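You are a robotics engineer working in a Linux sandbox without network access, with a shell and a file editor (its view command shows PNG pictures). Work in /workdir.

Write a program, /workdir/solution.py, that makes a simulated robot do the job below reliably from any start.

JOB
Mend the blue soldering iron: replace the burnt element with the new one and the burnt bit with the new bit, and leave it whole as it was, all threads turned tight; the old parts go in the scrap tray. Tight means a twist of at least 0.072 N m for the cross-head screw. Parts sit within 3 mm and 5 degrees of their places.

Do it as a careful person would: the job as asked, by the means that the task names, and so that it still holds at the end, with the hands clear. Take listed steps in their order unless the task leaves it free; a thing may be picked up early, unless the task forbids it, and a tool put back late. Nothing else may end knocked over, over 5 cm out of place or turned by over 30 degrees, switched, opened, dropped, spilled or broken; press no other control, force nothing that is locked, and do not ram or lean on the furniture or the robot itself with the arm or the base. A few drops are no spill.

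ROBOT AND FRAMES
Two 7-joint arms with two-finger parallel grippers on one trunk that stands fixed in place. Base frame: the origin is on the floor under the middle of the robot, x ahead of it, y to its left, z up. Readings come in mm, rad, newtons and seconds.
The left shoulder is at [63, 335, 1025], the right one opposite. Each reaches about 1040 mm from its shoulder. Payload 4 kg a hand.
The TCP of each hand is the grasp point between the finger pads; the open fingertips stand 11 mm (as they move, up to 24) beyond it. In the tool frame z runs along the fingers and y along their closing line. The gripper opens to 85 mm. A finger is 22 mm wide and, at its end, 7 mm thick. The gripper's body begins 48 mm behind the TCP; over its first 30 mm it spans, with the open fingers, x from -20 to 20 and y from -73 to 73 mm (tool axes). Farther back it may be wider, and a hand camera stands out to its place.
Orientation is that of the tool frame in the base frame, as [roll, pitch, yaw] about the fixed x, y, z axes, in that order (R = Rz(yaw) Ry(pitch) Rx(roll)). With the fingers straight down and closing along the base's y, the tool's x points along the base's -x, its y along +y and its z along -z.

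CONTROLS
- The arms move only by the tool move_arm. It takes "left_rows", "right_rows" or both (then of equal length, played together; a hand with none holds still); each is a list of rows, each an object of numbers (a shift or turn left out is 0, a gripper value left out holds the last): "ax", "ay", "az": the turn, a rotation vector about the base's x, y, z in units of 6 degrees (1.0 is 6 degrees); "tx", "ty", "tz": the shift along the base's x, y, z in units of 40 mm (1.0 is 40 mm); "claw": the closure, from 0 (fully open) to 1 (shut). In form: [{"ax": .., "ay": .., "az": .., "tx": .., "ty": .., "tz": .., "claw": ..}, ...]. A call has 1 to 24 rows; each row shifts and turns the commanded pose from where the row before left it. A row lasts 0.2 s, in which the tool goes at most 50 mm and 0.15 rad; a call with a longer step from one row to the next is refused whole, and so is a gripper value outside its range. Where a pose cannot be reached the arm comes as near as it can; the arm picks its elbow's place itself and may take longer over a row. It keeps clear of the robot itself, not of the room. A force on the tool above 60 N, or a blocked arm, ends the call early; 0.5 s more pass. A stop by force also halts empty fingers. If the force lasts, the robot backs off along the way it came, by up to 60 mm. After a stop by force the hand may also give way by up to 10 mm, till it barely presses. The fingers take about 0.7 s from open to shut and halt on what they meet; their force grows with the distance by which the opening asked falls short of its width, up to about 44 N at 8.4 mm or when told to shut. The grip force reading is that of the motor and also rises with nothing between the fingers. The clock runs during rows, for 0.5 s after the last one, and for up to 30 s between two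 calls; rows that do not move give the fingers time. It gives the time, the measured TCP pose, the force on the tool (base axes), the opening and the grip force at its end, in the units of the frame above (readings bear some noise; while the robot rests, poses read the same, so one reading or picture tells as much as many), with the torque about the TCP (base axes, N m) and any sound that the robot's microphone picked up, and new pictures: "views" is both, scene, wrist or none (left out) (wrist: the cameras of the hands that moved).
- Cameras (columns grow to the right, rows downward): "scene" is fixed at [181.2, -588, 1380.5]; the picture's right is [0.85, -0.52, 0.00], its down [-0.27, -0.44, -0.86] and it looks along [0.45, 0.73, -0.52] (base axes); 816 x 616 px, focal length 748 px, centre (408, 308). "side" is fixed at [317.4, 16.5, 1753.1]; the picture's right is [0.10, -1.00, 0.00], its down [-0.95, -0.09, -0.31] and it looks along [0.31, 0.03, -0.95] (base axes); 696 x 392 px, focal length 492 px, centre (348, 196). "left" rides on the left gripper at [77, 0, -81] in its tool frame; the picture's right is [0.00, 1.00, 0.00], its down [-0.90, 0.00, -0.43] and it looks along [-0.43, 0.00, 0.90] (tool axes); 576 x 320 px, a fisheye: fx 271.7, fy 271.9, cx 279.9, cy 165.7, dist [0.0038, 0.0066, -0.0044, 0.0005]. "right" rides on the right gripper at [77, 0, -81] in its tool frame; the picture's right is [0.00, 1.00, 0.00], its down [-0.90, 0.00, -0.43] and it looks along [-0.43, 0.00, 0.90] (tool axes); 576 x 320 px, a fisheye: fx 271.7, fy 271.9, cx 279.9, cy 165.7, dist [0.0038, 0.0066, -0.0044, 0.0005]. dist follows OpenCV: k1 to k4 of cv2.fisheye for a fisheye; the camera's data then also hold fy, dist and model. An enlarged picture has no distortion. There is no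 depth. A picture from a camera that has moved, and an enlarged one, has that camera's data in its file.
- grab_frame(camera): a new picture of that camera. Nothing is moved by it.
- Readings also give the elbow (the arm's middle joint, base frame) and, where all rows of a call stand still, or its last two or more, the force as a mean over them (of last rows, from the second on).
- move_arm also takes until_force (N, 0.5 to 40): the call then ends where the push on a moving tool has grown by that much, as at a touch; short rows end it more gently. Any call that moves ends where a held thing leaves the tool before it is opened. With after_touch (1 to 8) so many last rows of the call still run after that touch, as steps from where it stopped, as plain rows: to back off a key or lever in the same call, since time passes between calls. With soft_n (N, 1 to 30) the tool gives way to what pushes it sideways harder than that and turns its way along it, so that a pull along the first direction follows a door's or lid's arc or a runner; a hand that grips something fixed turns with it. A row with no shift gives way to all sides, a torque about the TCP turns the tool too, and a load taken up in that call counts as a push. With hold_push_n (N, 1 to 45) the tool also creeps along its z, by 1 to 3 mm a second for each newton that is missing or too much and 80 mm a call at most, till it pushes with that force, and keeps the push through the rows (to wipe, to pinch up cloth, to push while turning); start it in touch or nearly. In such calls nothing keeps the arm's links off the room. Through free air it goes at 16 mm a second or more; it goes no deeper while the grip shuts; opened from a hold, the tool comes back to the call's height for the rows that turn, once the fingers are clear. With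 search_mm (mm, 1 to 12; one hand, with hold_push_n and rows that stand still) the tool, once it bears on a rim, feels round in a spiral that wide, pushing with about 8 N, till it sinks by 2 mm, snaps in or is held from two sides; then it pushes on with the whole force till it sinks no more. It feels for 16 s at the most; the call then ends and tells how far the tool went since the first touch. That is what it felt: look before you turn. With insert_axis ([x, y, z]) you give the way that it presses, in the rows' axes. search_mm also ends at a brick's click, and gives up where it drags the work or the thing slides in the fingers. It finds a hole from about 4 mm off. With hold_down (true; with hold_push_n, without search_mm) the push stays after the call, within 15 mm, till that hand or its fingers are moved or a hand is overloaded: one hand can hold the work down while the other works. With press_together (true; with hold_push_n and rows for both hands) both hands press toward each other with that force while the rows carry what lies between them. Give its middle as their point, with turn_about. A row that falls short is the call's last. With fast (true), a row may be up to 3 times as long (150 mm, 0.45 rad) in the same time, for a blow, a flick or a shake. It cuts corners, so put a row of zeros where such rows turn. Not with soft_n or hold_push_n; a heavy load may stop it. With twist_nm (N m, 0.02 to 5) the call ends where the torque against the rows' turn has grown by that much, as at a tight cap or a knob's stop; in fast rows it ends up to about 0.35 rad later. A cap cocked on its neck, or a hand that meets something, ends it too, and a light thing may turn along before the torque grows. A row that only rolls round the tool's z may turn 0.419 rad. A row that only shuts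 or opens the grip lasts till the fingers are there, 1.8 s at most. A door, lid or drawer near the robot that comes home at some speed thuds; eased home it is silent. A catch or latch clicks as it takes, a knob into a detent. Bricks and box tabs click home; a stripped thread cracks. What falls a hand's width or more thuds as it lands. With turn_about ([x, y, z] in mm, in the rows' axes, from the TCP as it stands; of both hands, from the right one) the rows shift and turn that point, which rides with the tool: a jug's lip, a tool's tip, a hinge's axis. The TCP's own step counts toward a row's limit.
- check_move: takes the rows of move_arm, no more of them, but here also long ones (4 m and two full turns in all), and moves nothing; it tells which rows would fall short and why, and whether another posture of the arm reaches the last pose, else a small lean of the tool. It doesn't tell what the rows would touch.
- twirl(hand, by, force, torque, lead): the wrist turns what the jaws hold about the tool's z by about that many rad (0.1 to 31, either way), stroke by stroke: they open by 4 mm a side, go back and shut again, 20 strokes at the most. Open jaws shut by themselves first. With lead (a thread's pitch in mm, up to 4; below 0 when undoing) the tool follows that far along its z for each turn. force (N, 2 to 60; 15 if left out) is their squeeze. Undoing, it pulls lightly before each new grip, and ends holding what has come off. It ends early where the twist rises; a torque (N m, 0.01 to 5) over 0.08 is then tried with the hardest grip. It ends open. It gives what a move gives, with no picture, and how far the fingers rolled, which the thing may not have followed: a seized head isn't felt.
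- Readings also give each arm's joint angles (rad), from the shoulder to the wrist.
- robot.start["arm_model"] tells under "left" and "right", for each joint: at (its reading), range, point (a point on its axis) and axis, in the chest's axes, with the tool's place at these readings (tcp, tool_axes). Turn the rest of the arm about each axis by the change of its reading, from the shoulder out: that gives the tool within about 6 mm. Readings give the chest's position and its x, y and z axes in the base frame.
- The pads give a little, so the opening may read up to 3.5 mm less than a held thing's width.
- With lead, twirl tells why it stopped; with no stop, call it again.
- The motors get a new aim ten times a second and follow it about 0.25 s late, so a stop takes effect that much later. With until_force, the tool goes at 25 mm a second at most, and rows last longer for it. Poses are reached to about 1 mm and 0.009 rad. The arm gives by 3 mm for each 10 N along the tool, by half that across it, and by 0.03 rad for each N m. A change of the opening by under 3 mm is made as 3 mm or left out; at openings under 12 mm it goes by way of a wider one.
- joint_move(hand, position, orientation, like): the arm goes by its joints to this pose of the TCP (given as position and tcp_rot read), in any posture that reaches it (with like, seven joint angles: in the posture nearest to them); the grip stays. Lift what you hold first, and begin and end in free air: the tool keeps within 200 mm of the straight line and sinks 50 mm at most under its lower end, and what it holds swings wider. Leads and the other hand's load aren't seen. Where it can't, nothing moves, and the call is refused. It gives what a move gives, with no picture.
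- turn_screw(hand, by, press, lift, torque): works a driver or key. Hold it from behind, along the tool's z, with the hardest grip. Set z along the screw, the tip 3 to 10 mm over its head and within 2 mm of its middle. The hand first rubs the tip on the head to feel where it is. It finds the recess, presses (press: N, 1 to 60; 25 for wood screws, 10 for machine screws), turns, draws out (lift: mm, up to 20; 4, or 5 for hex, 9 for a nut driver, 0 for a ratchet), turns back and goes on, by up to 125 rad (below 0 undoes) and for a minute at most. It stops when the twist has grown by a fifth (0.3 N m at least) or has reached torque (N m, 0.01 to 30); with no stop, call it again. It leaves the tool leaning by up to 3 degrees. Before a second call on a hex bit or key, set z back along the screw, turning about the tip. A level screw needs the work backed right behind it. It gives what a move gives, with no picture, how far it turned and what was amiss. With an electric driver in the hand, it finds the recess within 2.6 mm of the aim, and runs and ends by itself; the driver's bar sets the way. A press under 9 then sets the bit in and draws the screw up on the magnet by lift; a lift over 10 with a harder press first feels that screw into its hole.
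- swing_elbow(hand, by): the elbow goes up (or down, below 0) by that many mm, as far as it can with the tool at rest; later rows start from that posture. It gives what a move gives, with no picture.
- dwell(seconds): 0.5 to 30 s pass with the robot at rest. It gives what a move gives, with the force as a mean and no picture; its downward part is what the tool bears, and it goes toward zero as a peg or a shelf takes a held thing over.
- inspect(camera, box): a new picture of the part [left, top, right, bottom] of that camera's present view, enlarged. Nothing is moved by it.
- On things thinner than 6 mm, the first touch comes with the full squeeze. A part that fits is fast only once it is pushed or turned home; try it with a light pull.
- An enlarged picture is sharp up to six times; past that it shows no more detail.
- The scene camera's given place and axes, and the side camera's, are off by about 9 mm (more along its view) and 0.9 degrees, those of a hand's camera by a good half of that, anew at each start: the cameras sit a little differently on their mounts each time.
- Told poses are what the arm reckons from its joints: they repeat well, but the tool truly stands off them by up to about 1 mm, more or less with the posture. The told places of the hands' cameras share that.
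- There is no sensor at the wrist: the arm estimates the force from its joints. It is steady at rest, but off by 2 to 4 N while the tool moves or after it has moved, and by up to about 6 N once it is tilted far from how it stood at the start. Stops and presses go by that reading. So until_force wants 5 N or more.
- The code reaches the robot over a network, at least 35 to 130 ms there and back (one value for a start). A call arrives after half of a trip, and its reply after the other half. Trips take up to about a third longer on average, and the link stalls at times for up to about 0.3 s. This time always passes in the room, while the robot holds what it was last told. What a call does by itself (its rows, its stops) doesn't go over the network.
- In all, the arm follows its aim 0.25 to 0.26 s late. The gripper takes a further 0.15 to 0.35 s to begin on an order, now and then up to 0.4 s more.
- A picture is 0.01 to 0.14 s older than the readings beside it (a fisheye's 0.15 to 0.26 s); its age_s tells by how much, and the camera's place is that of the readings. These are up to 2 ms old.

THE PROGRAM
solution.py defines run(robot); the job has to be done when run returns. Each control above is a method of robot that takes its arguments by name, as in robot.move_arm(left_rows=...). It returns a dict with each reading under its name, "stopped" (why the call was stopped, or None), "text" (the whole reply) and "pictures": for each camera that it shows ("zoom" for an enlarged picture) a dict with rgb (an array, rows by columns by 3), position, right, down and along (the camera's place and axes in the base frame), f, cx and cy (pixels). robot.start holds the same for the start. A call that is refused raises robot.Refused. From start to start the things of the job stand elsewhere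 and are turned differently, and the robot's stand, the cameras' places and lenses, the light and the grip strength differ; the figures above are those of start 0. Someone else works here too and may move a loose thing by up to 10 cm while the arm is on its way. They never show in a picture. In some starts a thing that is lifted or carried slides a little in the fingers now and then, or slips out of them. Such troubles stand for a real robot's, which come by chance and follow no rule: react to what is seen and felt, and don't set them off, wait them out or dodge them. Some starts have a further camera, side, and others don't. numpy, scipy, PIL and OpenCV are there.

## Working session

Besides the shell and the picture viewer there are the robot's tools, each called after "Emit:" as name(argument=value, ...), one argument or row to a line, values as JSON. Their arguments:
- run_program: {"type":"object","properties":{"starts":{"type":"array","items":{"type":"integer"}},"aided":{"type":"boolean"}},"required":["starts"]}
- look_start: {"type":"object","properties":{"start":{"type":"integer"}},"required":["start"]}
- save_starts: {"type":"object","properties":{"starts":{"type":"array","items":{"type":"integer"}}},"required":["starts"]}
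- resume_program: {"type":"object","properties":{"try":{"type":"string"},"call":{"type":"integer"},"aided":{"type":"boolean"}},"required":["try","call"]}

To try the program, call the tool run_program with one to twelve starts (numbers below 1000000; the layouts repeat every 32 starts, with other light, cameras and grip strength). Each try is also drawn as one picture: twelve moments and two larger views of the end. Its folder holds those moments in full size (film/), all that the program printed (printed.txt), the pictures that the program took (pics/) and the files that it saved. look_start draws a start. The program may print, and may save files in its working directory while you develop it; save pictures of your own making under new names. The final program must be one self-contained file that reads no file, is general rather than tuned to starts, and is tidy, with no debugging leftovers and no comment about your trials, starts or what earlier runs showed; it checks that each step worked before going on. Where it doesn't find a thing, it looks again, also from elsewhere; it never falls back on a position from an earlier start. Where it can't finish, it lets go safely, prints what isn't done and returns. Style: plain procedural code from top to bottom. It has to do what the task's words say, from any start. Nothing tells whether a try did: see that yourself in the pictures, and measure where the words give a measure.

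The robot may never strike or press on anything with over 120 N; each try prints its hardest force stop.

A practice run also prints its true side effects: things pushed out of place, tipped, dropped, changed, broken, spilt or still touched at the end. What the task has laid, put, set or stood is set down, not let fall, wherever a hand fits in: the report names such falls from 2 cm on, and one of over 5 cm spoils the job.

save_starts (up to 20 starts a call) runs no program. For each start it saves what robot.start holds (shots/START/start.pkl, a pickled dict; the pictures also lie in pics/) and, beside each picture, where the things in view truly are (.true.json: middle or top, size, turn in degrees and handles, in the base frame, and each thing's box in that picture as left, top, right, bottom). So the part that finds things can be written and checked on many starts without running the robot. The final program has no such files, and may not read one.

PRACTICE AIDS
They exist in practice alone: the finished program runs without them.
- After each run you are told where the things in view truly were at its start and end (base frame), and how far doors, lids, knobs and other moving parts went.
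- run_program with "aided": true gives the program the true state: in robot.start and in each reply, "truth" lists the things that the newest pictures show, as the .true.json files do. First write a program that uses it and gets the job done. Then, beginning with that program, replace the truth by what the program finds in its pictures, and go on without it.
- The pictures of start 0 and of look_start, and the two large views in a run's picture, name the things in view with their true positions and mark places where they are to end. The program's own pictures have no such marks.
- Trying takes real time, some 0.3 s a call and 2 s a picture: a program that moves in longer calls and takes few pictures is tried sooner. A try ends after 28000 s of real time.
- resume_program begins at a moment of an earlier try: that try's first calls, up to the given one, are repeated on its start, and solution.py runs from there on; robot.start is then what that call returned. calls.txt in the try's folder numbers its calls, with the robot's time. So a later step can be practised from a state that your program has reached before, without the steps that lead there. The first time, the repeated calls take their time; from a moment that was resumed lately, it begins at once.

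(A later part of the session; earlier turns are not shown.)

```bash
cd /workdir && cat src/p6.py
```

```text
# ---------------------------------------------------------------- finding the things

SCREWS = {"first screw": 180, "second screw": 300, "third screw": 60}       # their bearings on the iron
# Feet of the parts in their hosts' frames; the iron's origin is the middle of the flange's top.
ELEMENT_SEAT, BIT_SEAT, SPARE_BIT_SEAT = (0, 0, -12.5), (0, 0, 64), (45, 0, 6)
TIGHT, LOOSE = -9.5, -4.5
LEAFLET_GAP = 225       # the leaflet leans at least so far behind the iron
WORK_AREA = (620, 0), (215, 520)
OVERVIEWS = ((600, 250, 1100, 170, 5), (500, 230, 1080, 170, 30), (470, 70, 1120, 180, 25), (580, 330, 1080, 90, 25),
             (560, 260, 1090, 20, 0))


def upright(point):
    return np.array(point, float), np.eye(3)


def screw_seat(name, height):
    return upright(22 * heading(SCREWS[name]) + height * UP)


def put_on(name, host, seat):
    things[name], hosts[name] = join(things[host], seat), host


def group(name):
    """The names of a thing's host and of all that sits on it, the host first."""
    host = hosts.get(name, name)
    return [host] + [guest for guest in things if hosts.get(guest) == host]


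def parts_of(names):
    return [(kind_of(name), things[name]) for name in names]


def middle_of(name):
    return place(things[name], SHAPES[kind_of(name)]["spot"])


def move_group(names, frame):
    things.update(zip(names, [own for _, own in carried(parts_of(names), frame)]))


def overviews(hand, askew=0):
    views = []
    park(other_hand(hand))
    for x, y, z, side, tilt in OVERVIEWS:
        tool = np.array([x, y * SIDE[hand], z], float), tool_axes(side * SIDE[hand] + askew, tilt)
        begin_route(hand, [[tool]], width(hand))
        views.append(snap(hand, (120, 0, 440, 320)))
    park(hand)
    return views


def survey():
    """Calibrate both cameras and find all the things of the job."""
    views, heights = [], []
    for hand in HANDS:
        own = overviews(hand)
        pad_views = [snap(hand, (130, 180, 430, 320))]
        set_fingers(hand, 8)
        pad_views.append(snap(hand, (230, 180, 330, 280)))
        set_fingers(hand, 85)
        heights.append(calibrate(hand, own, pad_views))
        views += own
    state["bench"], stations[:] = np.mean(heights), views
    guests = {"iron": {"old element": upright(ELEMENT_SEAT), "old bit": upright(BIT_SEAT),
                       **{name: screw_seat(name, TIGHT) for name in SCREWS}},
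              "spares": {"new bit": upright(SPARE_BIT_SEAT)}}
    for name in ("iron", "tray", "rack", "spares", "driver", "new element"):
        parts = [(kind_of(name), upright((0, 0, 0)))]
        parts += [(kind_of(guest), seat) for guest, seat in guests.get(name, {}).items()]
        frame, quality = search(views, parts, *WORK_AREA)
        if quality < 0.5:
            views += overviews("left", 25) + overviews("right", 25)
            frame, quality = search(views, parts, *WORK_AREA)
        if quality < 0.45:
            raise Failed("the %s was not found" % name)
        things[name] = frame
        for guest, seat in guests.get(name, {}).items():
            put_on(guest, name, seat)
    things["leaflet"] = upright((*things["iron"][0][:2] + (LEAFLET_GAP, 0), state["bench"]))
    record_bench()


def record_bench():
    """Take closer views of the bench and of the iron's stand; a dropped part is found by what changes in them."""
    state["first places"] = dict(things)
    for hand in HANDS:
        for spot in (500, 400), (730, 400), (730, 170), (500, 170):
            stations.extend(look_over(hand, np.multiply(spot, (1, SIDE[hand])), 240, 250, [25]))
        for side in (70 * SIDE[hand], 145 * SIDE[hand]):
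            stations.extend(look_over(hand, things["iron"][0][:2] + 35 * heading(side)[:2], 200, 250, [55], side))


def iron_is_bare(view):
    """Whether the iron shows its blue top, with no element on it."""
    points = place(things["iron"], [18 * heading(degrees) for degrees in range(0, 360, 15)])
    return rate_colour([view], points, "blue", 1).sum() > 0


def hole_shows(view, name):
    """Whether the iron's blue shows through a screw's hole in the flange; steel on steel is harder to make out."""
    mouth = place(things["iron"], screw_seat(name, 0)[0])
    points = mouth + np.outer((0, 0.8, 1.6), unit((camera(view)[0] - mouth) * (1, 1, 0)))
    rgb = sample(blurred(view, 2), project(view, points)) + 5
    return (rgb[:, 2] / rgb[:, 0]).max() > 1.5


def measure_holes(view):
    """Place the iron by the flange's holes alone; the bevelled rim shows several edges, which blur the distance."""
    guess = shifted(things["iron"], unit(camera(view)[0] - things["iron"][0]))
    frame, quality = fit([view], [("holes", guess)], np.array((5, 5, 5, 1e-5, 1e-5, 0.03)), np.zeros(6))
    if quality > 0.5:
        move_group(group("iron"), frame)


def sight(hand, name, rise=0):
    """Measure where a thing's host stands now; gives the view if it was seen. On the iron it looks so high up."""
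    names = group(name)
    parts, shape = parts_of(names), SHAPES[kind_of(names[0])]
    enough = 0.38 if lies(things[names[0]]) else 0.45
    middle = middle_of(names[0])
    if names[0] == "iron":
        view = look(hand, middle + (10 + rise / 2) * UP, 45 + 0.6 * rise)
        frame, quality = refine([view], parts[:1] if iron_is_bare(view) else parts, (2, 2, 2, 0, 0, 0.7))
    else:
        small, lean = parts[0][0] in SMALL, 2 * (parts[0][1][1][2, 2] < 0.9)
        view = look(hand, middle, shape["size"] + (30 if small else 70))
        near = refine_loose([view], parts, (2, 2, 2, lean, lean, 10 if "profile" in shape else 2))
        far = search([view], parts, middle[:2], [7 if small else 110] * 2)
        frame, quality = far if far[1] > near[1] + 0.05 else near
        if shape is SHAPES["element"] and quality > enough:
            frame = refine([view], carried(parts, frame), (0, 0, 0, 0, 0, 30))[0]
        if "edges" in shape and names != ["rack"] and frame[1][:, 0] @ parts[0][1][1][:, 0] < 0:
            frame, quality = refine([view], carried(parts, spun(frame, 180)), (1, 1, 1, 0, 0, 1))
    if quality < enough:
        return None
    move_group(names, frame)
    if names[0] == "iron" and hand in held and held[hand][0] in SCREWS:
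        measure_holes(view)
    return view


def seen_at(view, name):
    """Whether a part is seen where it should sit on its host; its pose is brought up to date."""
    kind, host = kind_of(name), hosts[name]
    if host == "iron" and (iron_is_bare(view) or kind == "screw" and hole_shows(view, name)):
        return False
    frame, quality = refine([view], parts_of([name]), (0.7, 0.7, 1.5, 0.7, 0.7, 2 if kind == "element" else 0))
    if quality < 0.5 and kind in SMALL:     # it has play in its hole: to shift in the rack, elsewhere to lean
        far = refine([view], parts_of([name]), (1.5, 1.5, 1, 0.7, 0.7, 0) if host == "rack" else (1, 1, 1, 3, 3, 0))
        frame, quality = far if far[1] > quality + 0.05 else (frame, quality)
    seen = quality > (0.2 if kind == "screw" else 0.3)
    if seen:
        things[name] = frame
    return seen


def seen_from_above(hand, name):
    """Whether a part that was not made out from the side sits on its block after all."""
    for tilt in (50, 25):
        views = look_over(hand, things[name][0][:2], 200, SHAPES[kind_of(name)]["size"] + 30, [tilt])
        if views and sight(hand, name) and seen_at(views[0], name):
            return True
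    return False


def confirm(hand, name, rise=0):
    """Look for a thing where it should be, also from higher up; tell whether it was seen, else find it anew."""
    for attempt in range(3):
        if attempt:
            shift_by(hand, 30 * UP - 15 * pose(hand)[1][:, 2], step=10, until_force=10)
        view = sight(hand, name, rise)
        if name not in hosts and kind_of(name) in SMALL:
            return True     # it was found from other sides, and the grip will tell
        if view and (name not in hosts or seen_at(view, name)):
            return True
    lost = name if view else group(name)[0]
    if lost == "iron":
        raise Failed("the iron is not seen")
    if hosts.get(lost) in (None, "iron") or not seen_from_above(hand, lost):
        hunt(lost, things[lost][0])
    return False


def look_over(hand, spot, height, reach, tilts, toward=180):
    """Views of all within reach of a spot on the bench, with the wrist toward a bearing, if there is room."""
    target, views = np.array([*spot, state["bench"]]), []
    asides, rises = np.array(list(itertools.product(range(-165, 180, 15), (0, 60, 130)))).T
    park(other_hand(hand))
    for tilt in tilts:
        routes = [[backed((target, tool_axes(toward + aside, tilt)), height + rise)]
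                  for aside, rise in zip(asides, rises)]
        eyes = np.array([place(tool, MOUNT[0]) for tool, in routes])
        hidden = np.min([gaps(target + share * (eyes - target), 0) for share in np.linspace(0.3, 0.8, 11)], 0) < 5
        with contextlib.suppress(NoWay):
            begin_route(hand, routes, width(hand), extra=np.abs(asides) / 25 + rises / 60 + 3 * hidden)
            if hand not in held and width(hand) < 80:
                set_fingers(hand, 85)
            views.append(look(hand, target, reach))
    return views


def suspects(shape, place_lost):
    """Look again from the stations, the nearest first; gives the middle, the reach and the view of each new patch."""
    def distance(view):
        return np.linalg.norm(on_level(view, view["centre"], state["bench"])[:2] - place_lost[:2]) + camera(view)[0][2]

    for station in sorted(stations, key=distance):
        hand, patches = station["hand"], []
        park(other_hand(hand))
        if not travel(hand, station["posture"]) or move_to(hand, station["tool"], until_force=10):
            continue
        if hand not in held and width(hand) < 80:
            set_fingers(hand, 85)
        view = snap(hand, station["box"])
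        view["changes"] = changes(station, view)
        count, labels = cv2.connectedComponents(cv2.dilate(view["changes"], np.ones((9, 9))))
        for label in range(1, count):
            points = on_level(view, np.argwhere(labels * view["changes"] == label)[:, ::-1], state["bench"] + 5)[:, :2]
            low, high = points.min(0), points.max(0)
            area = len(points) * (np.linalg.norm(camera(view)[0] - (*low, state["bench"])) / view["f"]) ** 2
            if area > shape["size"] ** 2 / 25 and (np.abs(low + high) / 2 < (980, 640)).all():
                patches.append(((low + high) / 2, np.minimum((high - low) / 2 + 4 * shape["grain"], 130), view))
        yield from sorted(patches, key=lambda patch: np.linalg.norm(patch[0] - place_lost[:2]))


def over_tray(points):
    return (np.abs(place(invert(things["tray"]), points)[..., :2]) < (79, 59)).all()


def sightings(name, parts, place_lost):
    """Search all that is new on the bench, last the scrap and the place where the thing was; gives each finding."""
    kind, shape, passed, last = parts[0][0], SHAPES[parts[0][0]], [], []
    tilts = ((25, 55), (10, 45), (35, 62))[state["vain hunts"] % 3]

    def examine(middle, reach, clue):
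        views = next((views for other, size, views in passed
                      if (np.abs(middle - other) + reach < size + 12).all()), None)
        if not views:
            toward = bearing(camera(clue)[0][:2] - middle - (30, 0)) if clue else 180
            views = look_over(HANDS[bool(middle[1] < 0)], middle, 170 if kind in SMALL else 270,
                              reach.max() + shape["size"], tilts, toward)
            passed.append((middle, reach, views))
        return search(views, parts, middle, reach, clue if kind in SMALL else None) if views else (None, 0)

    for patch in suspects(shape, place_lost):
        if "tray" not in things or not over_tray((*patch[0], 0)):
            yield examine(*patch)
        elif not name.startswith("new"):
            last.append(patch)
    for patch in last + [(place_lost[:2], np.array([110, 110]), None)] * (kind not in SMALL):
        yield examine(*patch)


def hunt(name, place_lost=(*WORK_AREA[0], 0)):
    """Find a thing anywhere on the bench."""
    if state["vain hunts"] >= 12:
        raise Failed("the search for the %s was given up" % name)
    names = [name] if name in hosts else group(name)
    likely, sure = (0.3, 0.5) if kind_of(name) in SMALL else (0.38, 0.44)
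    best = None, likely
    last_known = {each: things.pop(each) for each in names if each in things}
    parts = [(kind_of(each), last_known.get(each, upright(place_lost))) for each in names]
    try:
        for frame, quality in sightings(name, parts, place_lost):
            # Where grip after grip has been in vain, something else only looks like the thing.
            misses = sum(np.linalg.norm((frame[0] - spot)[:2]) < 20 for spot in vain_grips) if frame else 0
            best = max(best, (frame, likely + (quality - likely) / max(misses, 1) ** 2), key=lambda each: each[1])
            if best[1] > sure:
                break
    finally:
        things.update(last_known)
    state["vain hunts"] += best[1] <= sure      # the next one looks from other sides
    if best[0] is None:
        raise Failed("the %s was not found again" % name)
    hosts.pop(name, None)
    things.update(zip(names, [own for _, own in carried(parts, best[0])]))
    beyond = np.clip(middle_of(name)[0] + 14 - things["leaflet"][0][0], 0, 50)
    things["leaflet"] = shifted(things["leaflet"], beyond * X)      # it cannot stand where the thing lies
    for hand in HANDS:
        park(hand)
```

```bash
cd /workdir && cat src/p7.py
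```

```text
# ---------------------------------------------------------------- taking, carrying and setting down

# Grips as (tilt of the tool against the part's axis, height on the part, where that point lies in the tool frame).
GRIPS = {
    ("screw", "standing"): [(74, 11.5, (-11.7, 0, 22.1)), (66, 11.5, (-11.4, 0, 23.6))],
    ("screw", "lying"): [(90, 11.5, (-11, 0, 21.5))],
    ("bit", "standing"): [(75, 39, (0, 0, 18)), (62, 41, (0, 0, 18))],
    ("bit", "lying"): [(90, 39, (0, 0, 21.5))],
    ("element", "standing"): [(tilt, 32, (0, 0, 15)) for tilt in (70, 58)] + [(80, 65, (0, 0, 15))],
    ("element", "lying"): [(75, 32, (0, 0, 15)), (88, 55, (0, 0, 15))],
    ("driver", "lying"): [(90, 86, (0, 0, 13))],
}
# Holds for a thing that is hard to get at: the height on the part, the gap that the fingers need there,
# their skew against its axis and their roll about it.
HOLDS = {
    "screw": [(14, 9, 0, 0), (9.5, 19, 90, 0)] + [(11, 17, skew, 0) for skew in (-35, 35)],
    "bit": [(39, 8, 0, 0), (12, 8, 0, 0), (31, 62, 90, 0)] + [(z, 22, skew, 0) for z in (39, 12) for skew in (-30, 30)],
    "element": [(z, 18 + skew ** 2 / 60, skew, roll) for skew, roll in ((0, 0), (0, -35), (0, 35), (-30, 0), (30, 0))
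                for z in (55, 32, 85)],
    "driver": [(z, gap, 0, roll) for roll in (0, -25, 25) for z, gap in ((86, 27), (35, 33))] + [(125, 6, 0, 0)],
}
OPENING = {"screw": 17, "bit": 22, "element": 40, "driver": 42}
DEEPEST = {"screw": 9.5, "bit": 23, "element": 11, "driver": 0}      # how far a part goes into a hole


def grip_pose(frame, toward, tilt, height, spot):
    """The tool's pose for a grip on a round part, with the wrist in the direction toward."""
    axes = frame[1] @ tool_axes(bearing(toward @ frame[1]), tilt)
    return place(frame, (0, 0, height)) - axes @ spot, axes


def on_iron(frame):
    off = frame[0] - things["iron"][0]
    return np.linalg.norm(off[:2]) < 30 and off[2] > -20


def rise_of(frame):
    """How far over the flange there is something to see, if the work is on the iron."""
    return max((frame[0] - things["iron"][0])[2], 0)


def clear_of_tube(name, frame, tool):
    """A screw on the iron can be reached only from the outside."""
    if kind_of(name) != "screw" or not on_iron(frame):
        return True
    return unit((frame[0] - things["iron"][0])[:2]) @ unit(-tool[1][:2, 2]) > np.cos(np.radians(35))


def ways_to_take(name, grip):
    """Directions for the wrist, and for each the route into the grip and up."""
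    frame = things[name]
    towards = [heading(side) for side in range(0, 360, 6)] if stands(frame) else [UP]
    tools = [(toward, grip_pose(frame, toward, *grip)) for toward in towards]
    tools = [(toward, tool) for toward, tool in tools if clear_of_tube(name, frame, tool)]
    return [toward for toward, _ in tools], [[backed(tool, 55), tool, shifted(tool, 30 * UP)] for _, tool in tools]


def ways_to_set(name, grasp, goals):
    """Numbers and spins of the goals, and for each the route: look-out, before, above, at the goal and away."""
    kind, choices, routes = kind_of(name), [], []
    for number, goal in enumerate(goals):
        spins = (range(0, 360, 60 if kind == "element" else 6) if stands(goal)
                 else [bearing(UP @ goal[1]) - bearing(-grasp[1][2])])
        for spin in spins:
            tool = join(spun(goal, spin), invert(grasp))
            if clear_of_tube(name, goal, tool):
                above = shifted(tool, (DEEPEST[kind] + 14 if stands(goal) else 100) * UP)
                before = look_out = shifted(above, -70 * stands(goal) * unit(tool[1][:, 2] * (1, 1, 0)))
                if on_iron(goal):
                    look_out = things["iron"][0] - tool[1] @ (-10, 55 * (kind == "element"), 125), tool[1]
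                choices.append((number, spin))
                routes.append([look_out, before, above, tool, backed(tool, 55)])
    return choices, routes


def choose_grip(name, goals, hands):
    """The cost, hand and grip that do best for taking the thing to one of the goals, and the posture there."""
    kind, rated = kind_of(name), []
    for hand in hands:
        for rank, grip in enumerate(GRIPS[kind, "standing" if stands(things[name]) else "lying"]):
            routes = ways_to_take(name, grip)[1]
            costs, postures = rate_routes(hand, routes, OPENING[kind], [name])
            cost, posture = costs.min() + 15 * (costs.min() > 10), None
            if goals and cost <= 10:
                routes = ways_to_set(name, join(invert(routes[0][1]), things[name]), goals)[1]
                costs, postures = rate_routes(hand, routes, OPENING[kind], [name], postures[costs.argmin()])
                cost, posture = cost + costs.min(), postures[costs.argmin()]
            rated.append((cost + 0.4 * rank, hand, grip, posture))
    return min(rated, key=lambda each: each[0])


def fit_grasp(hand, view, spread, slide=0, swing=0):
    """Fit the held thing to a view, after sliding it along its axis and swinging it about the fingers' closing line.

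    spread is in the tool's axes. Gives the thing's pose and the fit's quality.
    """
    (name, grasp), pads = held[hand], join(pose(hand), upright(16 * UP))
    guess = join((pads[0], pads[1] @ about(Y, swing)), shifted(join(grasp, upright(slide * UP)), -16 * UP))
    parts = [("pivot", pads), (kind_of(name), guess)]
    frame, quality = refine([view], parts, spread)
    return carried(parts, frame)[1][1], quality


def see_grasp(hand, spread=(1.5, 0.3, 1.5, 0.3, 2, 0.3)):
    """Measure how the held thing lies between the fingers; tell whether it was seen."""
    name, grasp = held[hand]
    shape, wider = SHAPES[kind_of(name)], 2.5 * np.array(spread)
    view = look(hand, place(join(pose(hand), grasp), shape["spot"]), shape["size"] + 15)
    near, far = fit_grasp(hand, view, spread), fit_grasp(hand, view, wider)
    frame, quality = far if far[1] > near[1] + 0.08 else near
    if kind_of(name) == "element":      # its long tube can slide far without falling out
        slips = itertools.product(place(invert(grasp), 16 * UP)[2] - np.arange(20, 105, 8), (-15, 0, 15))
        far = max((fit_grasp(hand, view, wider, *slip) for slip in slips), key=lambda each: each[1])
        frame, quality = far if far[1] > quality + 0.1 else (frame, quality)
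        frame = refine([view], [("element", frame)], (0, 0, 0, 0, 0, 6))[0]
    if quality > 0.3:
        held[hand] = name, join(invert(pose(hand)), frame)
    return quality > 0.3


def back_off(hand, opening, distance):
    """Let go and draw the hand back; it rises a little first, so that the fingertips drag nothing along."""
    set_fingers(hand, opening)
    shift_by(hand, 3 * UP)
    move_to(hand, backed(pose(hand), distance), step=15)


def grip_and_lift(hand, name, tool, spot, thinnest, thickest):
    """Move into the grip, shut the fingers and lift; tell whether the thing came along, else back off."""
    kind, opening = kind_of(name), width(hand)
    stopped = move_to(hand, backed(tool, 30)) or move_to(hand, backed(tool, 3), step=5, until_force=8)
    if not stopped:
        settle(hand, spot, place(tool, spot), 0.7, 3)
        if kind in SMALL and lies(things[name]):     # a thin part is gripped with the fingertips on the bench
            shift_by(hand, -4 * UP, step=2, until_force=6)
        set_fingers(hand, 0)
    if stopped or not thinnest < width(hand) < thickest:
        empty = width(hand) < 3
        back_off(hand, opening, 55)
        if empty:
            vain_grips.append(things[name][0])
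        if empty or kind in SMALL and name not in hosts:
            hunt(name, middle_of(name))
        return False
    frame, host = things.pop(name), hosts.pop(name, None)
    homes.setdefault(name, frame)
    sideways = (place(tool, spot) - place(pose(hand), spot)) @ tool[1][:, 1]
    held[hand] = name, shifted(join(invert(pose(hand)), frame), -sideways * Y)
    if shift_by(hand, (DEEPEST[kind] + 12) * UP, step=4, until_force=15 if kind == "screw" else 40):
        del held[hand]
        things[name] = frame
        hosts.update({name: host} if host else {})
        back_off(hand, opening, 55)
        raise Failed("the %s does not come off" % name)
    return True


def loose_grip(name, hold, side, tilt):
    """A grip with the pads' lowest corner: the tool's pose and the spot in its frame.

    For a lying part, side counts from its axis.
    """
    (height, gap, skew, roll), frame = hold, things[name]
    axes = tool_axes(side + lies(frame) * (bearing(frame[1][:, 2]) + skew), tilt)
    inset = (min(THICKNESS[kind_of(name)] / 2, 9) - 1) / np.abs(axes[2]).sum()
    spot, axes = np.array([inset - 11, 0, fingertip(gap) - inset]), about(frame[1][:, 2], roll) @ axes
    return (place(frame, (0, 0, height)) - axes @ spot, axes), spot


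def set_in_the_open(hand, spot, tilt):
    """Set the held thing down on a free place where it can be taken well; it is held at that spot of the tool frame."""
    name, grasp = held[hand]
    kind, options = kind_of(name), []
    body = place(grasp, np.linspace(0, SHAPES[kind]["profile"][-1][0], 9)[:, None] * UP)
    for x, y, side in itertools.product((480, 520, 560), range(-300, 301, 40), range(0, 360, 45)):
        axes = tool_axes(side, tilt)
        tool = np.array([x, y, state["bench"] + 12]) - axes @ spot, axes
        points = place(tool, body)
        room = min(gaps(points, 0, bench=False).min(), points[:, 0].min() - BENCH_EDGE + 10, 90)
        options.append((0.005 * abs(y) + 0.1 * (90 - room) + state["dice"].uniform(0, 2), tool))
    costs, tools = zip(*sorted(options, key=lambda each: each[0])[:60])
    grips = [grip_pose(shifted(join(tool, grasp), 20 * UP), UP, *GRIPS[kind, "lying"][0]) for tool in tools]
    costs += np.mean([rate_routes(each, [[grip] for grip in grips], OPENING[kind] + 20)[0].clip(0, 12)
                      for each in HANDS], 0)
    tool = tools[begin_route(hand, [[shifted(tool, 80 * UP), tool] for tool in tools], width(hand) + 12, extra=costs)]
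    shift_by(hand, -110 * UP, step=3, until_force=6)
    del held[hand]
    back_off(hand, width(hand) + 12, 90)
    hunt(name, place(tool, spot))


def lay_in_the_open(name):
    """Move a thing that is hard to get at to a free place, gripping it from whatever side there is room."""
    holds, sides, rated = HOLDS[kind_of(name)], list(itertools.product((0, 180), (0, 25, 45, 62))), []
    if not lies(things[name]):
        holds, sides = holds[:1], list(itertools.product(range(0, 360, 15), (45, 62)))
    for hand, (rank, hold) in itertools.product(HANDS, enumerate(holds)):
        tools = [loose_grip(name, hold, *side)[0] for side in sides]
        routes = [[backed(tool, 55), tool, shifted(tool, 30 * UP)] for tool in tools]
        cost = rate_routes(hand, routes, hold[1] + 10, [name])[0].min()
        rated.append((cost + 2 * rank / len(holds) + state["dice"].uniform(0, 1.5), hand, hold, routes))
    _, hand, hold, routes = min(rated, key=lambda each: each[0])
    park(other_hand(hand))
    set_fingers(hand, hold[1] + 10)
    best = begin_route(hand, routes, hold[1] + 10, [name], limit=48)        # the fingers may brush what is next to it
    if confirm(hand, name):
        (tool, spot), tilt = loose_grip(name, hold, *sides[best]), sides[best][1] * lies(things[name])
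        thinnest = max(min(hold[1], THICKNESS[kind_of(name)]) - 4, 3)
        if close(tool, routes[best][1], 5, 10) and grip_and_lift(hand, name, tool, spot, thinnest, hold[1] + 3):
            set_in_the_open(hand, spot, tilt)


def take(name, goals=(), hands=HANDS):
    """Grip a thing and lift it clear; gives the hand, or None if the thing turned out to be elsewhere."""
    kind = kind_of(name)
    for misses in range(9):
        cost, hand, grip, posture = choose_grip(name, goals, hands)
        awkward = name not in hosts and (misses % 4 == 3 or kind == "screw" and not lies(things[name]))
        if awkward or cost > 15 and hosts.get(name) != "iron":
            lay_in_the_open(name)
            continue
        park(other_hand(hand))
        set_fingers(hand, OPENING[kind])
        towards, routes = ways_to_take(name, grip)
        best = begin_route(hand, routes, OPENING[kind], [name], near=posture)
        if not confirm(hand, name, rise_of(things[name])):
            return None
        tool, widths = grip_pose(things[name], towards[best], *grip), THICKNESS[kind] + np.array([-2.5, 2.5])
        if close(tool, routes[best][1], 10, 7) and grip_and_lift(hand, name, tool, grip[2], *widths):
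            return hand
    raise Failed("the %s could not be taken" % name)


def lower_into(hand, goal, depth):
    """Put the held part's foot into a hole of that depth, trying a little to each side if it lands on the rim."""
    def short():
        return (place(pose(hand), foot) - goal[0])[2]

    foot, axes = held[hand][1][0], pose(hand)[1]
    forward, across = unit(axes[:, 2] * (1, 1, 0)), axes[:, 1]
    for off in (0, -1.3 * forward, 1.3 * forward, 1.3 * across, -1.3 * across):
        mouth = goal[0] + depth * UP + off
        for height in (8, 5):
            shift_by(hand, mouth + height * UP - place(pose(hand), foot))
        settle(hand, foot, mouth + 2.5 * UP, 0.6, 3)
        shift_by(hand, -(depth + 6) * UP, step=2, until_force=6)
        if short() < -2.5:      # nothing has held it up yet
            shift_by(hand, -10 * UP, step=2, until_force=6)
        elif 1 < short() < depth - 3:
            shift_by(hand, -(short() + 4) * UP, step=2, until_force=12, soft_n=3)
        if -9 < short() < max(2, depth / 3, depth - 7):
            return True
        shift_by(hand, (depth - short() + 10) * UP, step=4)
    return False


def deliver(hand, host, seats, depth=0):
    """Set the held thing on one of the seats, given in the host's frame, and let go; depth is that of a seat's hole."""
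    name = held[hand][0]
    kind = kind_of(name)
    for _ in range(6):
        goals = [join(things[host], seat) if host else seat for seat in seats]
        choices, routes = ways_to_set(name, held[hand][1], goals)
        best = begin_route(hand, routes, OPENING[kind] if depth else width(hand))
        (number, spin), (_, before, _, planned, _) = choices[best], routes[best]
        if host and not confirm(hand, host, rise_of(goals[number])):
            continue
        if not see_grasp(hand) and depth:
            continue
        goal = spun(join(things[host], seats[number]) if host else seats[number], spin)
        tool = join(goal, invert(held[hand][1]))
        if not close(tool, planned, 10, 2.5):
            continue
        if depth:
            move_to(hand, before)
            stopped = move_to(hand, shifted(tool, (DEEPEST[kind] + 14) * UP), until_force=10)
            done = not stopped and lower_into(hand, goal, depth)
        else:
            move_to(hand, shifted(tool, 15 * UP), until_force=10)
            shift_by(hand, -35 * UP, step=3, until_force=6)
            done = (pose(hand)[0] - tool[0])[2] < 6
        if done:
            del held[hand]
            things[name] = goal
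            hosts.update({name: host} if depth else {})
            back_off(hand, OPENING[kind], 55 if depth else 90)
            return
        shift_by(hand, 15 * UP)
    raise Failed("the %s could not be set down" % name)
```

```bash
cd /workdir && cat src/p8.py src/p9.py
```

```text
# ---------------------------------------------------------------- the driver

DRIVER_LENGTH = 204
STROKE_RISE = 0.6       # of a screw in one stroke of 270 degrees
BERTH = 8               # the tip comes down so far outside a screw, to keep off the element's tube
FREE = 5.05             # a screw that has risen so far is off its thread
undone = dict.fromkeys(SCREWS, 0)       # how far the strokes have raised each screw


def driver_grip(hand, frame):
    """The right hand takes the driver across its collar, the left one from behind."""
    if hand == "right":
        return grip_pose(frame, UP, *GRIPS["driver", "lying"][0])
    return join(spun(frame, bearing(UP @ frame[1])), upright((0, 0, 43)))


def pass_driver(giver):
    """Hand the driver over to the other hand."""
    taker = other_hand(giver)
    meeting = np.array([things["iron"][0][0] - 125, 30, state["bench"] + 220]), tool_axes(90, 88)
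    park(taker)
    set_fingers(taker, 60)
    begin_route(giver, [[driver_grip(giver, meeting)]], width(giver))
    see_grasp(giver, spread=(2, 0.5, 2, 0.5, 2, 0.5))
    frame = join(pose(giver), held[giver][1])
    begin_route(taker, [[backed(driver_grip(taker, frame), 75)]], 60)
    found, quality = refine([look(taker, place(frame, (0, 0, 70)), 90)], [("driver", frame)], (2, 2, 2, 0.7, 0.7, 0))
    frame = found if quality > 0.3 else frame
    tool = driver_grip(taker, frame)
    stopped = move_to(taker, tool, step=8, until_force=10)
    settle(taker, (0, 0, 0), tool[0], 0.8, 2)
    set_fingers(taker, 60 if stopped else 0)
    check_grip(giver)
    if not 20 < width(taker) < 38:
        set_fingers(taker, 60)
        move_to(taker, backed(tool, 75))
        raise Failed("the driver could not be handed over")
    held[taker] = "driver", join(invert(pose(taker)), frame)
    del held[giver]
    set_fingers(giver, 60)
    move_to(giver, backed(pose(giver), 75))
    check_grip(taker)


def driver_tip():
    return place(held["left"][1], DRIVER_LENGTH * UP)


def spin_driver(axis, degrees, rise=0, **how):
    """Turn the driver about its tip, rising by so much meanwhile; tell why that was stopped, if it was."""
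    calls = 1 if how.get("fast") else 3
    count = int(abs(degrees) / 13) + 1
    rows = [row(axis * rise / count / calls, axis * np.radians(degrees) / count / calls)] * count + [row()] * 2
    for _ in range(calls):
        stopped = play("left", rows, turn_about=(pose("left")[1] @ driver_tip()).tolist(), **how)
        if stopped:
            return stopped
    return ""


def berth(name):
    return BERTH * things["iron"][1] @ heading(SCREWS[name])


def take_stations(name, way):
    """The right hand goes to watch a screw from the side, the left one holds the driver high over it.

    The driver leans toward the shoulder as far as the arm's reach asks for. Gives the tool's axes for the work.
    """
    head, iron = place(join(things["iron"], screw_seat(name, LOOSE)), (0, 0, 19)), things["iron"][0]
    sides = [bearing(head - iron) + s * a for s in (-1, 1) for a in range(60, 121, 10)]
    watches = [[(head + 5 * UP - tool_axes(side, 78) @ (15, 0, 90), tool_axes(side, 78))] for side in sides]
    if rate_routes("right", watches, width("right"))[0].min() > 5:
        park("left")
    side = sides[begin_route("right", watches, width("right"))]
    inward = bearing(chain("left", reading("left", "joint angles")[None])[2][0, 1] - head)
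    options, routes = [], []
    for lean, aside in [(0, 0), *itertools.product((2.5, 5, 7, 9, 11), (-25, 0, 25))]:
        hinge = heading(inward + 90 + aside)
        leant = about(hinge, lean)
        if np.linalg.norm((head + 80 * leant @ UP - iron)[:2]) < 15.5:
            continue
        for roll in side + np.add.outer((90, 270), (-25, 0, 25)).ravel():
            turns = [leant @ tool_axes(roll + way * quarter, 0) for quarter in (0, 90, 180, 270)]
            poses = [(95 * UP + berth(name), about(hinge, 9) @ turns[0])] + [(15 * UP, axes) for axes in turns]
            routes.append([(head + offset - axes @ driver_tip(), axes) for offset, axes in poses])
            options.append((0.04 * lean ** 2, turns[0]))
    return options[begin_route("left", routes, width("left"), extra=np.array([cost for cost, _ in options]))][1]


def fit_tip(view, spread, slide=0):
    """Fit the held driver to a view of its tip. Edges would fit anywhere along the shaft, so its black end counts."""
    frame, quality = fit_grasp("left", view, spread, slide)
    pixels = project(view, place(frame, np.outer(range(DRIVER_LENGTH - 12, DRIVER_LENGTH, 2), UP)))
    black = sample(blurred(view, 2), pixels).mean(1) < 0.35 * view["rgb"].mean()
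    return frame, quality + 0.3 * (black.mean() - 0.7)


def see_tip(view, spread):
    """Measure from the side how the driver lies between the fingers; tell whether its tip was seen."""
    near, wider = fit_tip(view, spread), 2.5 * np.array(spread)
    slid = [fit_tip(view, np.r_[wider[:2], 1, wider[3:]], slide) for slide in range(-9, 10, 3)]
    far = max(fit_tip(view, wider), *slid, key=lambda each: each[1])
    frame, quality = far if far[1] > near[1] + 0.08 else near
    if quality > 0.3:
        held["left"] = "driver", join(invert(pose("left")), frame)
    return quality > 0.3


def watch(name, iron_seen, spread=(2.5, 0.05, 3, 0.02, 1.5, 0)):
    """See the driver's tip and the screw from the side; gives how high the screw stands over its tight place.

    iron_seen is where the right hand sees the iron; it ties that hand's view to the left hand's.
    """
    seat = join(things["iron"], screw_seat(name, TIGHT))
    feet = seat[0] + np.outer(np.arange(-1.5, 6.5, 0.1), UP)
    for _ in range(3):
        view = look("right", place(things[name], (0, 0, 32)), 48)
        view["tool"] = shifted(view["tool"], things["iron"][0] - iron_seen)
        score = rate_poses([view], [("head", seat)], feet, np.tile(seat[1], (len(feet), 1, 1)), 0.3, 0.7)
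        peaks = score == maximum_filter1d(score, 21)
        score[rate_colour([view], feet + 19 * UP, "blue", 0.7) > 0] = 0     # a pin can look like the screw's recess
        fits = [refine([view], [("screw", (foot, seat[1]))], (0.6, 0.6, 0.1, 1.5, 1.5, 0)) for foot in feet[peaks]]
        frame, quality = fits[np.argmax(score[peaks] * [quality for _, quality in fits])]
        if see_tip(view, spread) and quality > 0.1 and not hole_shows(view, name):
            things[name] = frame
            return (frame[0] - seat[0])[2]
        spread = 1.5 * np.array(spread)
    state["unseen"] = name
    raise Failed("the %s or the driver's tip is not seen" % name)


def driver_sits_well():
    position, axes = held["left"][1]
    grip = position + 43 * axes[:, 2]
    return abs(grip[0]) < 6 and -12 < grip[2] < 16 and axes[2, 2] > np.cos(np.radians(4))


def aim_driver(name, axes, way):
    """Bring the driver's tip over a screw and measure both from all sides; gives where the right hand sees the iron."""
    axis = -axes[:, 2]
    sight("left", "iron")
    beside = place(things[name], (0, 0, 19)) + 18 * axis + berth(name)
    if move_to("left", (beside - axes @ driver_tip(), axes), step=8, until_force=10):
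        raise Failed("the driver has met something over the %s" % name)
    view = look("right", things["iron"][0] + 10 * UP, 48)
    seen, quality = refine([view], parts_of(group("iron")), (2, 2, 2, 0, 0, 0.3))
    if quality < 0.4 or not sight("left", "iron"):
        raise Failed("the iron is not seen")
    watch(name, seen[0])
    shift_by("left", place(things[name], (0, 0, 19)) + 12 * axis - place(pose("left"), driver_tip()))
    first = things["iron"]
    spin_driver(axis, 180 * way, fast=True)
    if sight("left", "iron"):       # the camera's errors cancel between opposite sides
        move_group(group("iron"), ((first[0] + things["iron"][0]) / 2, first[1]))
    watch(name, seen[0])
    spin_driver(axis, -90 * way, fast=True)
    watch(name, seen[0], (0.05, 1, 0.05, 0.5, 0.02, 0))
    spin_driver(axis, -90 * way, fast=True)
    return seen[0]


def stroke(name, axis, way, threaded, **how):
    """One turn of the driver through 270 degrees; tell whether the twist against it stopped it.

    A screw that is off its thread rides up on a tip that bears on it sideways, so the tip is drawn out slowly.
    """
    head, start = place(things[name], (0, 0, 19)), pose("left")[1]
    shift_by("left", head + 5 * axis - place(pose("left"), driver_tip()))
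    settle("left", driver_tip(), head + 2 * axis, 0.8, 3)
    play("left", [row(-4.5 * axis)] * 2 + [row()])
    stopped = spin_driver(axis, 270 * way, STROKE_RISE * way, **how)
    if threaded and not stopped and abs(driver_tip()[0]) > 1.2:     # straighten the driver in the fingers, on the screw
        shift_by("left", np.clip(0.7 * driver_tip()[0], -3, 3) * pose("left")[1][:, 0])
    turned = (way * np.degrees(turn_between(start, pose("left")[1]) @ axis) + 30) % 360 - 30
    shift_by("left", 16 * axis, step=2)
    spin_driver(axis, -way * (turned if stopped else 270), fast=True)
    return "torque" in stopped


def work_screw(name, axes, way):
    """Make strokes until the screw is undone or tight; tell whether it is, or the driver has to be gripped anew."""
    axis, iron_seen, stops = -axes[:, 2], aim_driver(name, axes, way), 0
    undone[name] -= STROKE_RISE / 3     # the tip may make a quarter turn before it finds the recess
    for _ in range(25):
        height = watch(name, iron_seen)
        undone[name] = np.clip(undone[name], height - 1, height + 0.75)
        done = undone[name] > FREE if way > 0 else stops > 1 and height < 1.8
        if done or not driver_sits_well():
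            return done
        if way > 0:
            threaded = undone[name] < 3.8
            guard = {} if threaded else {"twist_nm": 0.5}       # a screw that has come free can jam on the tip
            stroke(name, axis, way, threaded, fast=True, **guard)
            undone[name] += STROKE_RISE
        else:
            stops = stops + 1 if stroke(name, axis, way, height < 4, fast=not stops, twist_nm=0.5) else 0
    raise Failed("the %s does not turn" % name)


def drive(name, way):
    """Undo (way 1) or tighten (way -1) a screw, beginning and ending high over it; tell whether that is done."""
    axes = take_stations(name, way)
    high = pose("left")
    if not see_grasp("left"):
        raise Failed("the driver is not seen in the hand")
    try:
        return driver_sits_well() and work_screw(name, axes, way)
    finally:
        move_to("left", high, step=10)


def put_driver_back():
    """Lay the driver where it lay at first, or where someone else has put it since, and see that it stays there."""
    def alike(a, b):
        ends = np.outer((0, DRIVER_LENGTH), UP)
        return np.linalg.norm(place(a, ends) - place(b, ends), axis=1).max() < 35

    first = state["first places"]["driver"]
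    home = first if alike(first, homes["driver"]) else homes["driver"]
    park("left")
    deliver("right", None, [shifted(home, 6 * UP)])
    if confirm("right", "driver") and alike(things["driver"], home):
        del homes["driver"]
        park("right")


def drive_all(way, waiting):
    """Fetch the driver, undo or tighten the screws in the list, striking them off, and put the driver back."""
    for _ in range(40):
        try:
            if not held and not waiting and "driver" not in homes:
                return
            if not held and "driver" not in things:
                hunt("driver")
            elif not held:
                take("driver", hands=["right"])
            elif "right" in held and not waiting:
                put_driver_back()
            elif "right" in held:
                pass_driver("right")
            elif not waiting or not driver_sits_well():
                pass_driver("left")
            elif drive(waiting[0], way):
                del waiting[0]
        except Dropped as lost:
            hunt(*lost.args)
    raise Failed("the work with the driver could not be finished")


# ---------------------------------------------------------------- the job

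def tray_seats(kind, across):
    """Poses for a part just over the tray's floor."""
    (tilt, height, _), length = SHAPES[kind]["rests"][1], SHAPES[kind]["profile"][-1][0]
    turns = [about(UP, yaw) @ about(Y, tilt) for yaw in (0, 180)]
    return [((0, across, 14 + height) - axes @ (0, 0, length / 2), axes) for axes in turns]


def in_tray(name):
    return over_tray(place(things[name], [(0, 0, 0), SHAPES[kind_of(name)]["profile"][-1][0] * UP]))


def find_dropped(name, place_lost, holes):
    """A part that fell near one of the holes is looked for there when it is taken again, any other on the bench."""
    near = [(np.linalg.norm((frame[0] - place_lost)[:2]), host, frame) for host, frame in holes]
    _, host, frame = min(near + [(90, None, None)], key=lambda each: each[0])
    if host:
        hosts[name], things[name] = host, frame
    else:
        hunt(name, place_lost)


def carry(name, host, seats, depth=0):
    """Take a part to one of the seats on a host, and see that it is there."""
    if host == "tray" and name in things and in_tray(name):
        return      # it fell into the tray and could not be taken again
    for _ in range(8):
        holes = [(hosts[name], things[name])] if name in hosts else []
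        try:
            if name not in things:
                hunt(name)
            if name not in hosts and host == "rack":
                if not in_tray(name):
                    return      # a screw that has fallen on the bench may wait there
                lay_in_the_open(name)
                continue
            hand = take(name, [join(things[host], seat) for seat in seats])
            if not hand:
                continue
            deliver(hand, host, seats, depth)
            seat = things[name]
            if depth:
                placed = confirm(hand, name, rise_of(seat)) and things[name][0][2] < seat[0][2] + 1.8
            else:
                placed = confirm(hand, host) and in_tray(name)
            park(hand)
            if placed:
                return
        except Dropped as lost:
            find_dropped(*lost.args, holes + [(host, join(things[host], seats[0]))] * bool(depth))
    raise Failed("the %s does not stay on the %s" % (name, host))


def put_in(name):
    carry(name, "iron", [screw_seat(name, LOOSE)], 4.5)


def turn_screws(way, waiting):
    """Undo or tighten the screws in the list. One that the driver has thrown out of its hole is searched for first."""
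    name = state.pop("unseen", None)
    if name in hosts:
        _, hand, grip, _ = choose_grip(name, (), HANDS)
        begin_route(hand, ways_to_take(name, grip)[1], width(hand), [name])
        confirm(hand, name)
        park(hand)
    for name in set(waiting) - set(hosts):
        if way > 0:
            waiting.remove(name)
        else:
            put_in(name)
    drive_all(way, waiting)


def take_out(name, hole):
    """Move a screw from the iron to a hole of the rack; if it does not come, undo it further."""
    if state.pop("stuck", None) == name:
        undone[name] = FREE - STROKE_RISE
        turn_screws(1, [name])
    try:
        carry(name, "rack", [upright((hole, 0, 12.5))], 9.5)
    except Failed:
        state["stuck"] = name if hosts.get(name) == "iron" else None
        raise


def clear_hands():
    """Set down what a hand holds, the driver at its place and a part on the bench, and move the hands away."""
    try:
        if "driver" in homes:
            drive_all(1, [])
        for hand in list(held):
            set_in_the_open(hand, (0, 0, 20), 0)
    except (Failed, state["robot"].Refused):
        for hand in list(held):
            name, grasp = held.pop(hand)
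            shift_by(hand, (state["bench"] - pose(hand)[0][2]) * UP, step=5, until_force=6)
            things[name] = join(pose(hand), grasp)
            back_off(hand, width(hand) + 12, 60)
    for hand in HANDS:
        with contextlib.suppress(Failed):
            park(hand)


def steps():
    yield "finding the things", survey, ()
    yield "scrapping the burnt bit", carry, ("old bit", "tray", tray_seats("bit", -30))
    yield "undoing the screws", turn_screws, (1, list(SCREWS))
    for name, hole in zip(SCREWS, (-30, 0, -60)):
        yield "taking out the " + name, take_out, (name, hole)
    yield "scrapping the burnt element", carry, ("old element", "tray", tray_seats("element", 14))
    yield "fitting the new element", carry, ("new element", "iron", [upright(ELEMENT_SEAT)], 10.5)
    for name in reversed(SCREWS):
        yield "putting in the " + name, put_in, (name,)
    yield "tightening the screws", turn_screws, (-1, list(SCREWS))
    yield "fitting the new bit", carry, ("new bit", "iron", [upright(BIT_SEAT)], 22.5)


def attempt(title, step, args):
    """Do a step, with up to six tries; tell whether it worked."""
    state["vain hunts"] = 0
    for _ in range(6):
        try:
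            step(*args)
            return True
        except (Failed, state["robot"].Refused) as trouble:
            print("Trouble in %s: %s" % (title, trouble))
            clear_hands()
    return False


def run(robot):
    state.update(robot=robot, now=robot.start, arms=robot.start["arm_model"], bench=745.0,
                 mounts=dict.fromkeys(HANDS, MOUNT))
    plan = list(steps())
    for number, step in enumerate(plan):
        if not attempt(*step):
            print("Not done: " + "; ".join(title for title, _, _ in plan[number:]) + ".")
            return
    print("The iron is mended.")
```

```bash
cd /workdir && ls runs | tail -20; ls runs/061_start1032 | head; sed -n 715,750p runs/061_start1032/calls.txt | cut -c1-330
```

```text
055_start1017
055_start1018
055_start1019
055_start1020
056_start1020
056_start28
057_start1021
057_start1022
057_start1023
057_start1024
058_start1025
058_start1026
058_start1027
058_start1028
059_start1027
060_start1027
061_start1029
061_start1030
061_start1031
061_start1032
calls.txt
film
film.png
pics
printed.txt
solution.py
715 1485.5 s inspect
716 1487.6 s move_arm
717 1489.5 s move_arm
718 1490.3 s move_arm
719 1491.1 s move_arm
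720 1492.0 s move_arm
721 1493.2 s move_arm
722 1495.0 s move_arm
723 1497.3 s joint_move
724 1497.7 s inspect
725 1498.5 s inspect
726 1499.5 s move_arm
727 1502.9 s move_arm
728 1503.7 s move_arm
729 1504.5 s move_arm
730 1505.4 s move_arm
731 1506.2 s move_arm
732 1507.9 s move_arm
733 1509.4 s move_arm
734 1510.2 s move_arm
735 1511.0 s move_arm
736 1511.9 s move_arm
737 1512.7 s move_arm
738 1513.7 s move_arm
739 1515.0 s move_arm
740 1515.8 s move_arm
741 1517.7 s move_arm
742 1519.3 s joint_move
743 1519.8 s inspect
744 1522.2 s move_arm
745 1522.6 s inspect
746 1525.2 s move_arm
747 1525.6 s inspect
748 1528.7 s joint_move
749 1531.5 s joint_move
750 1534.2 s joint_move
```

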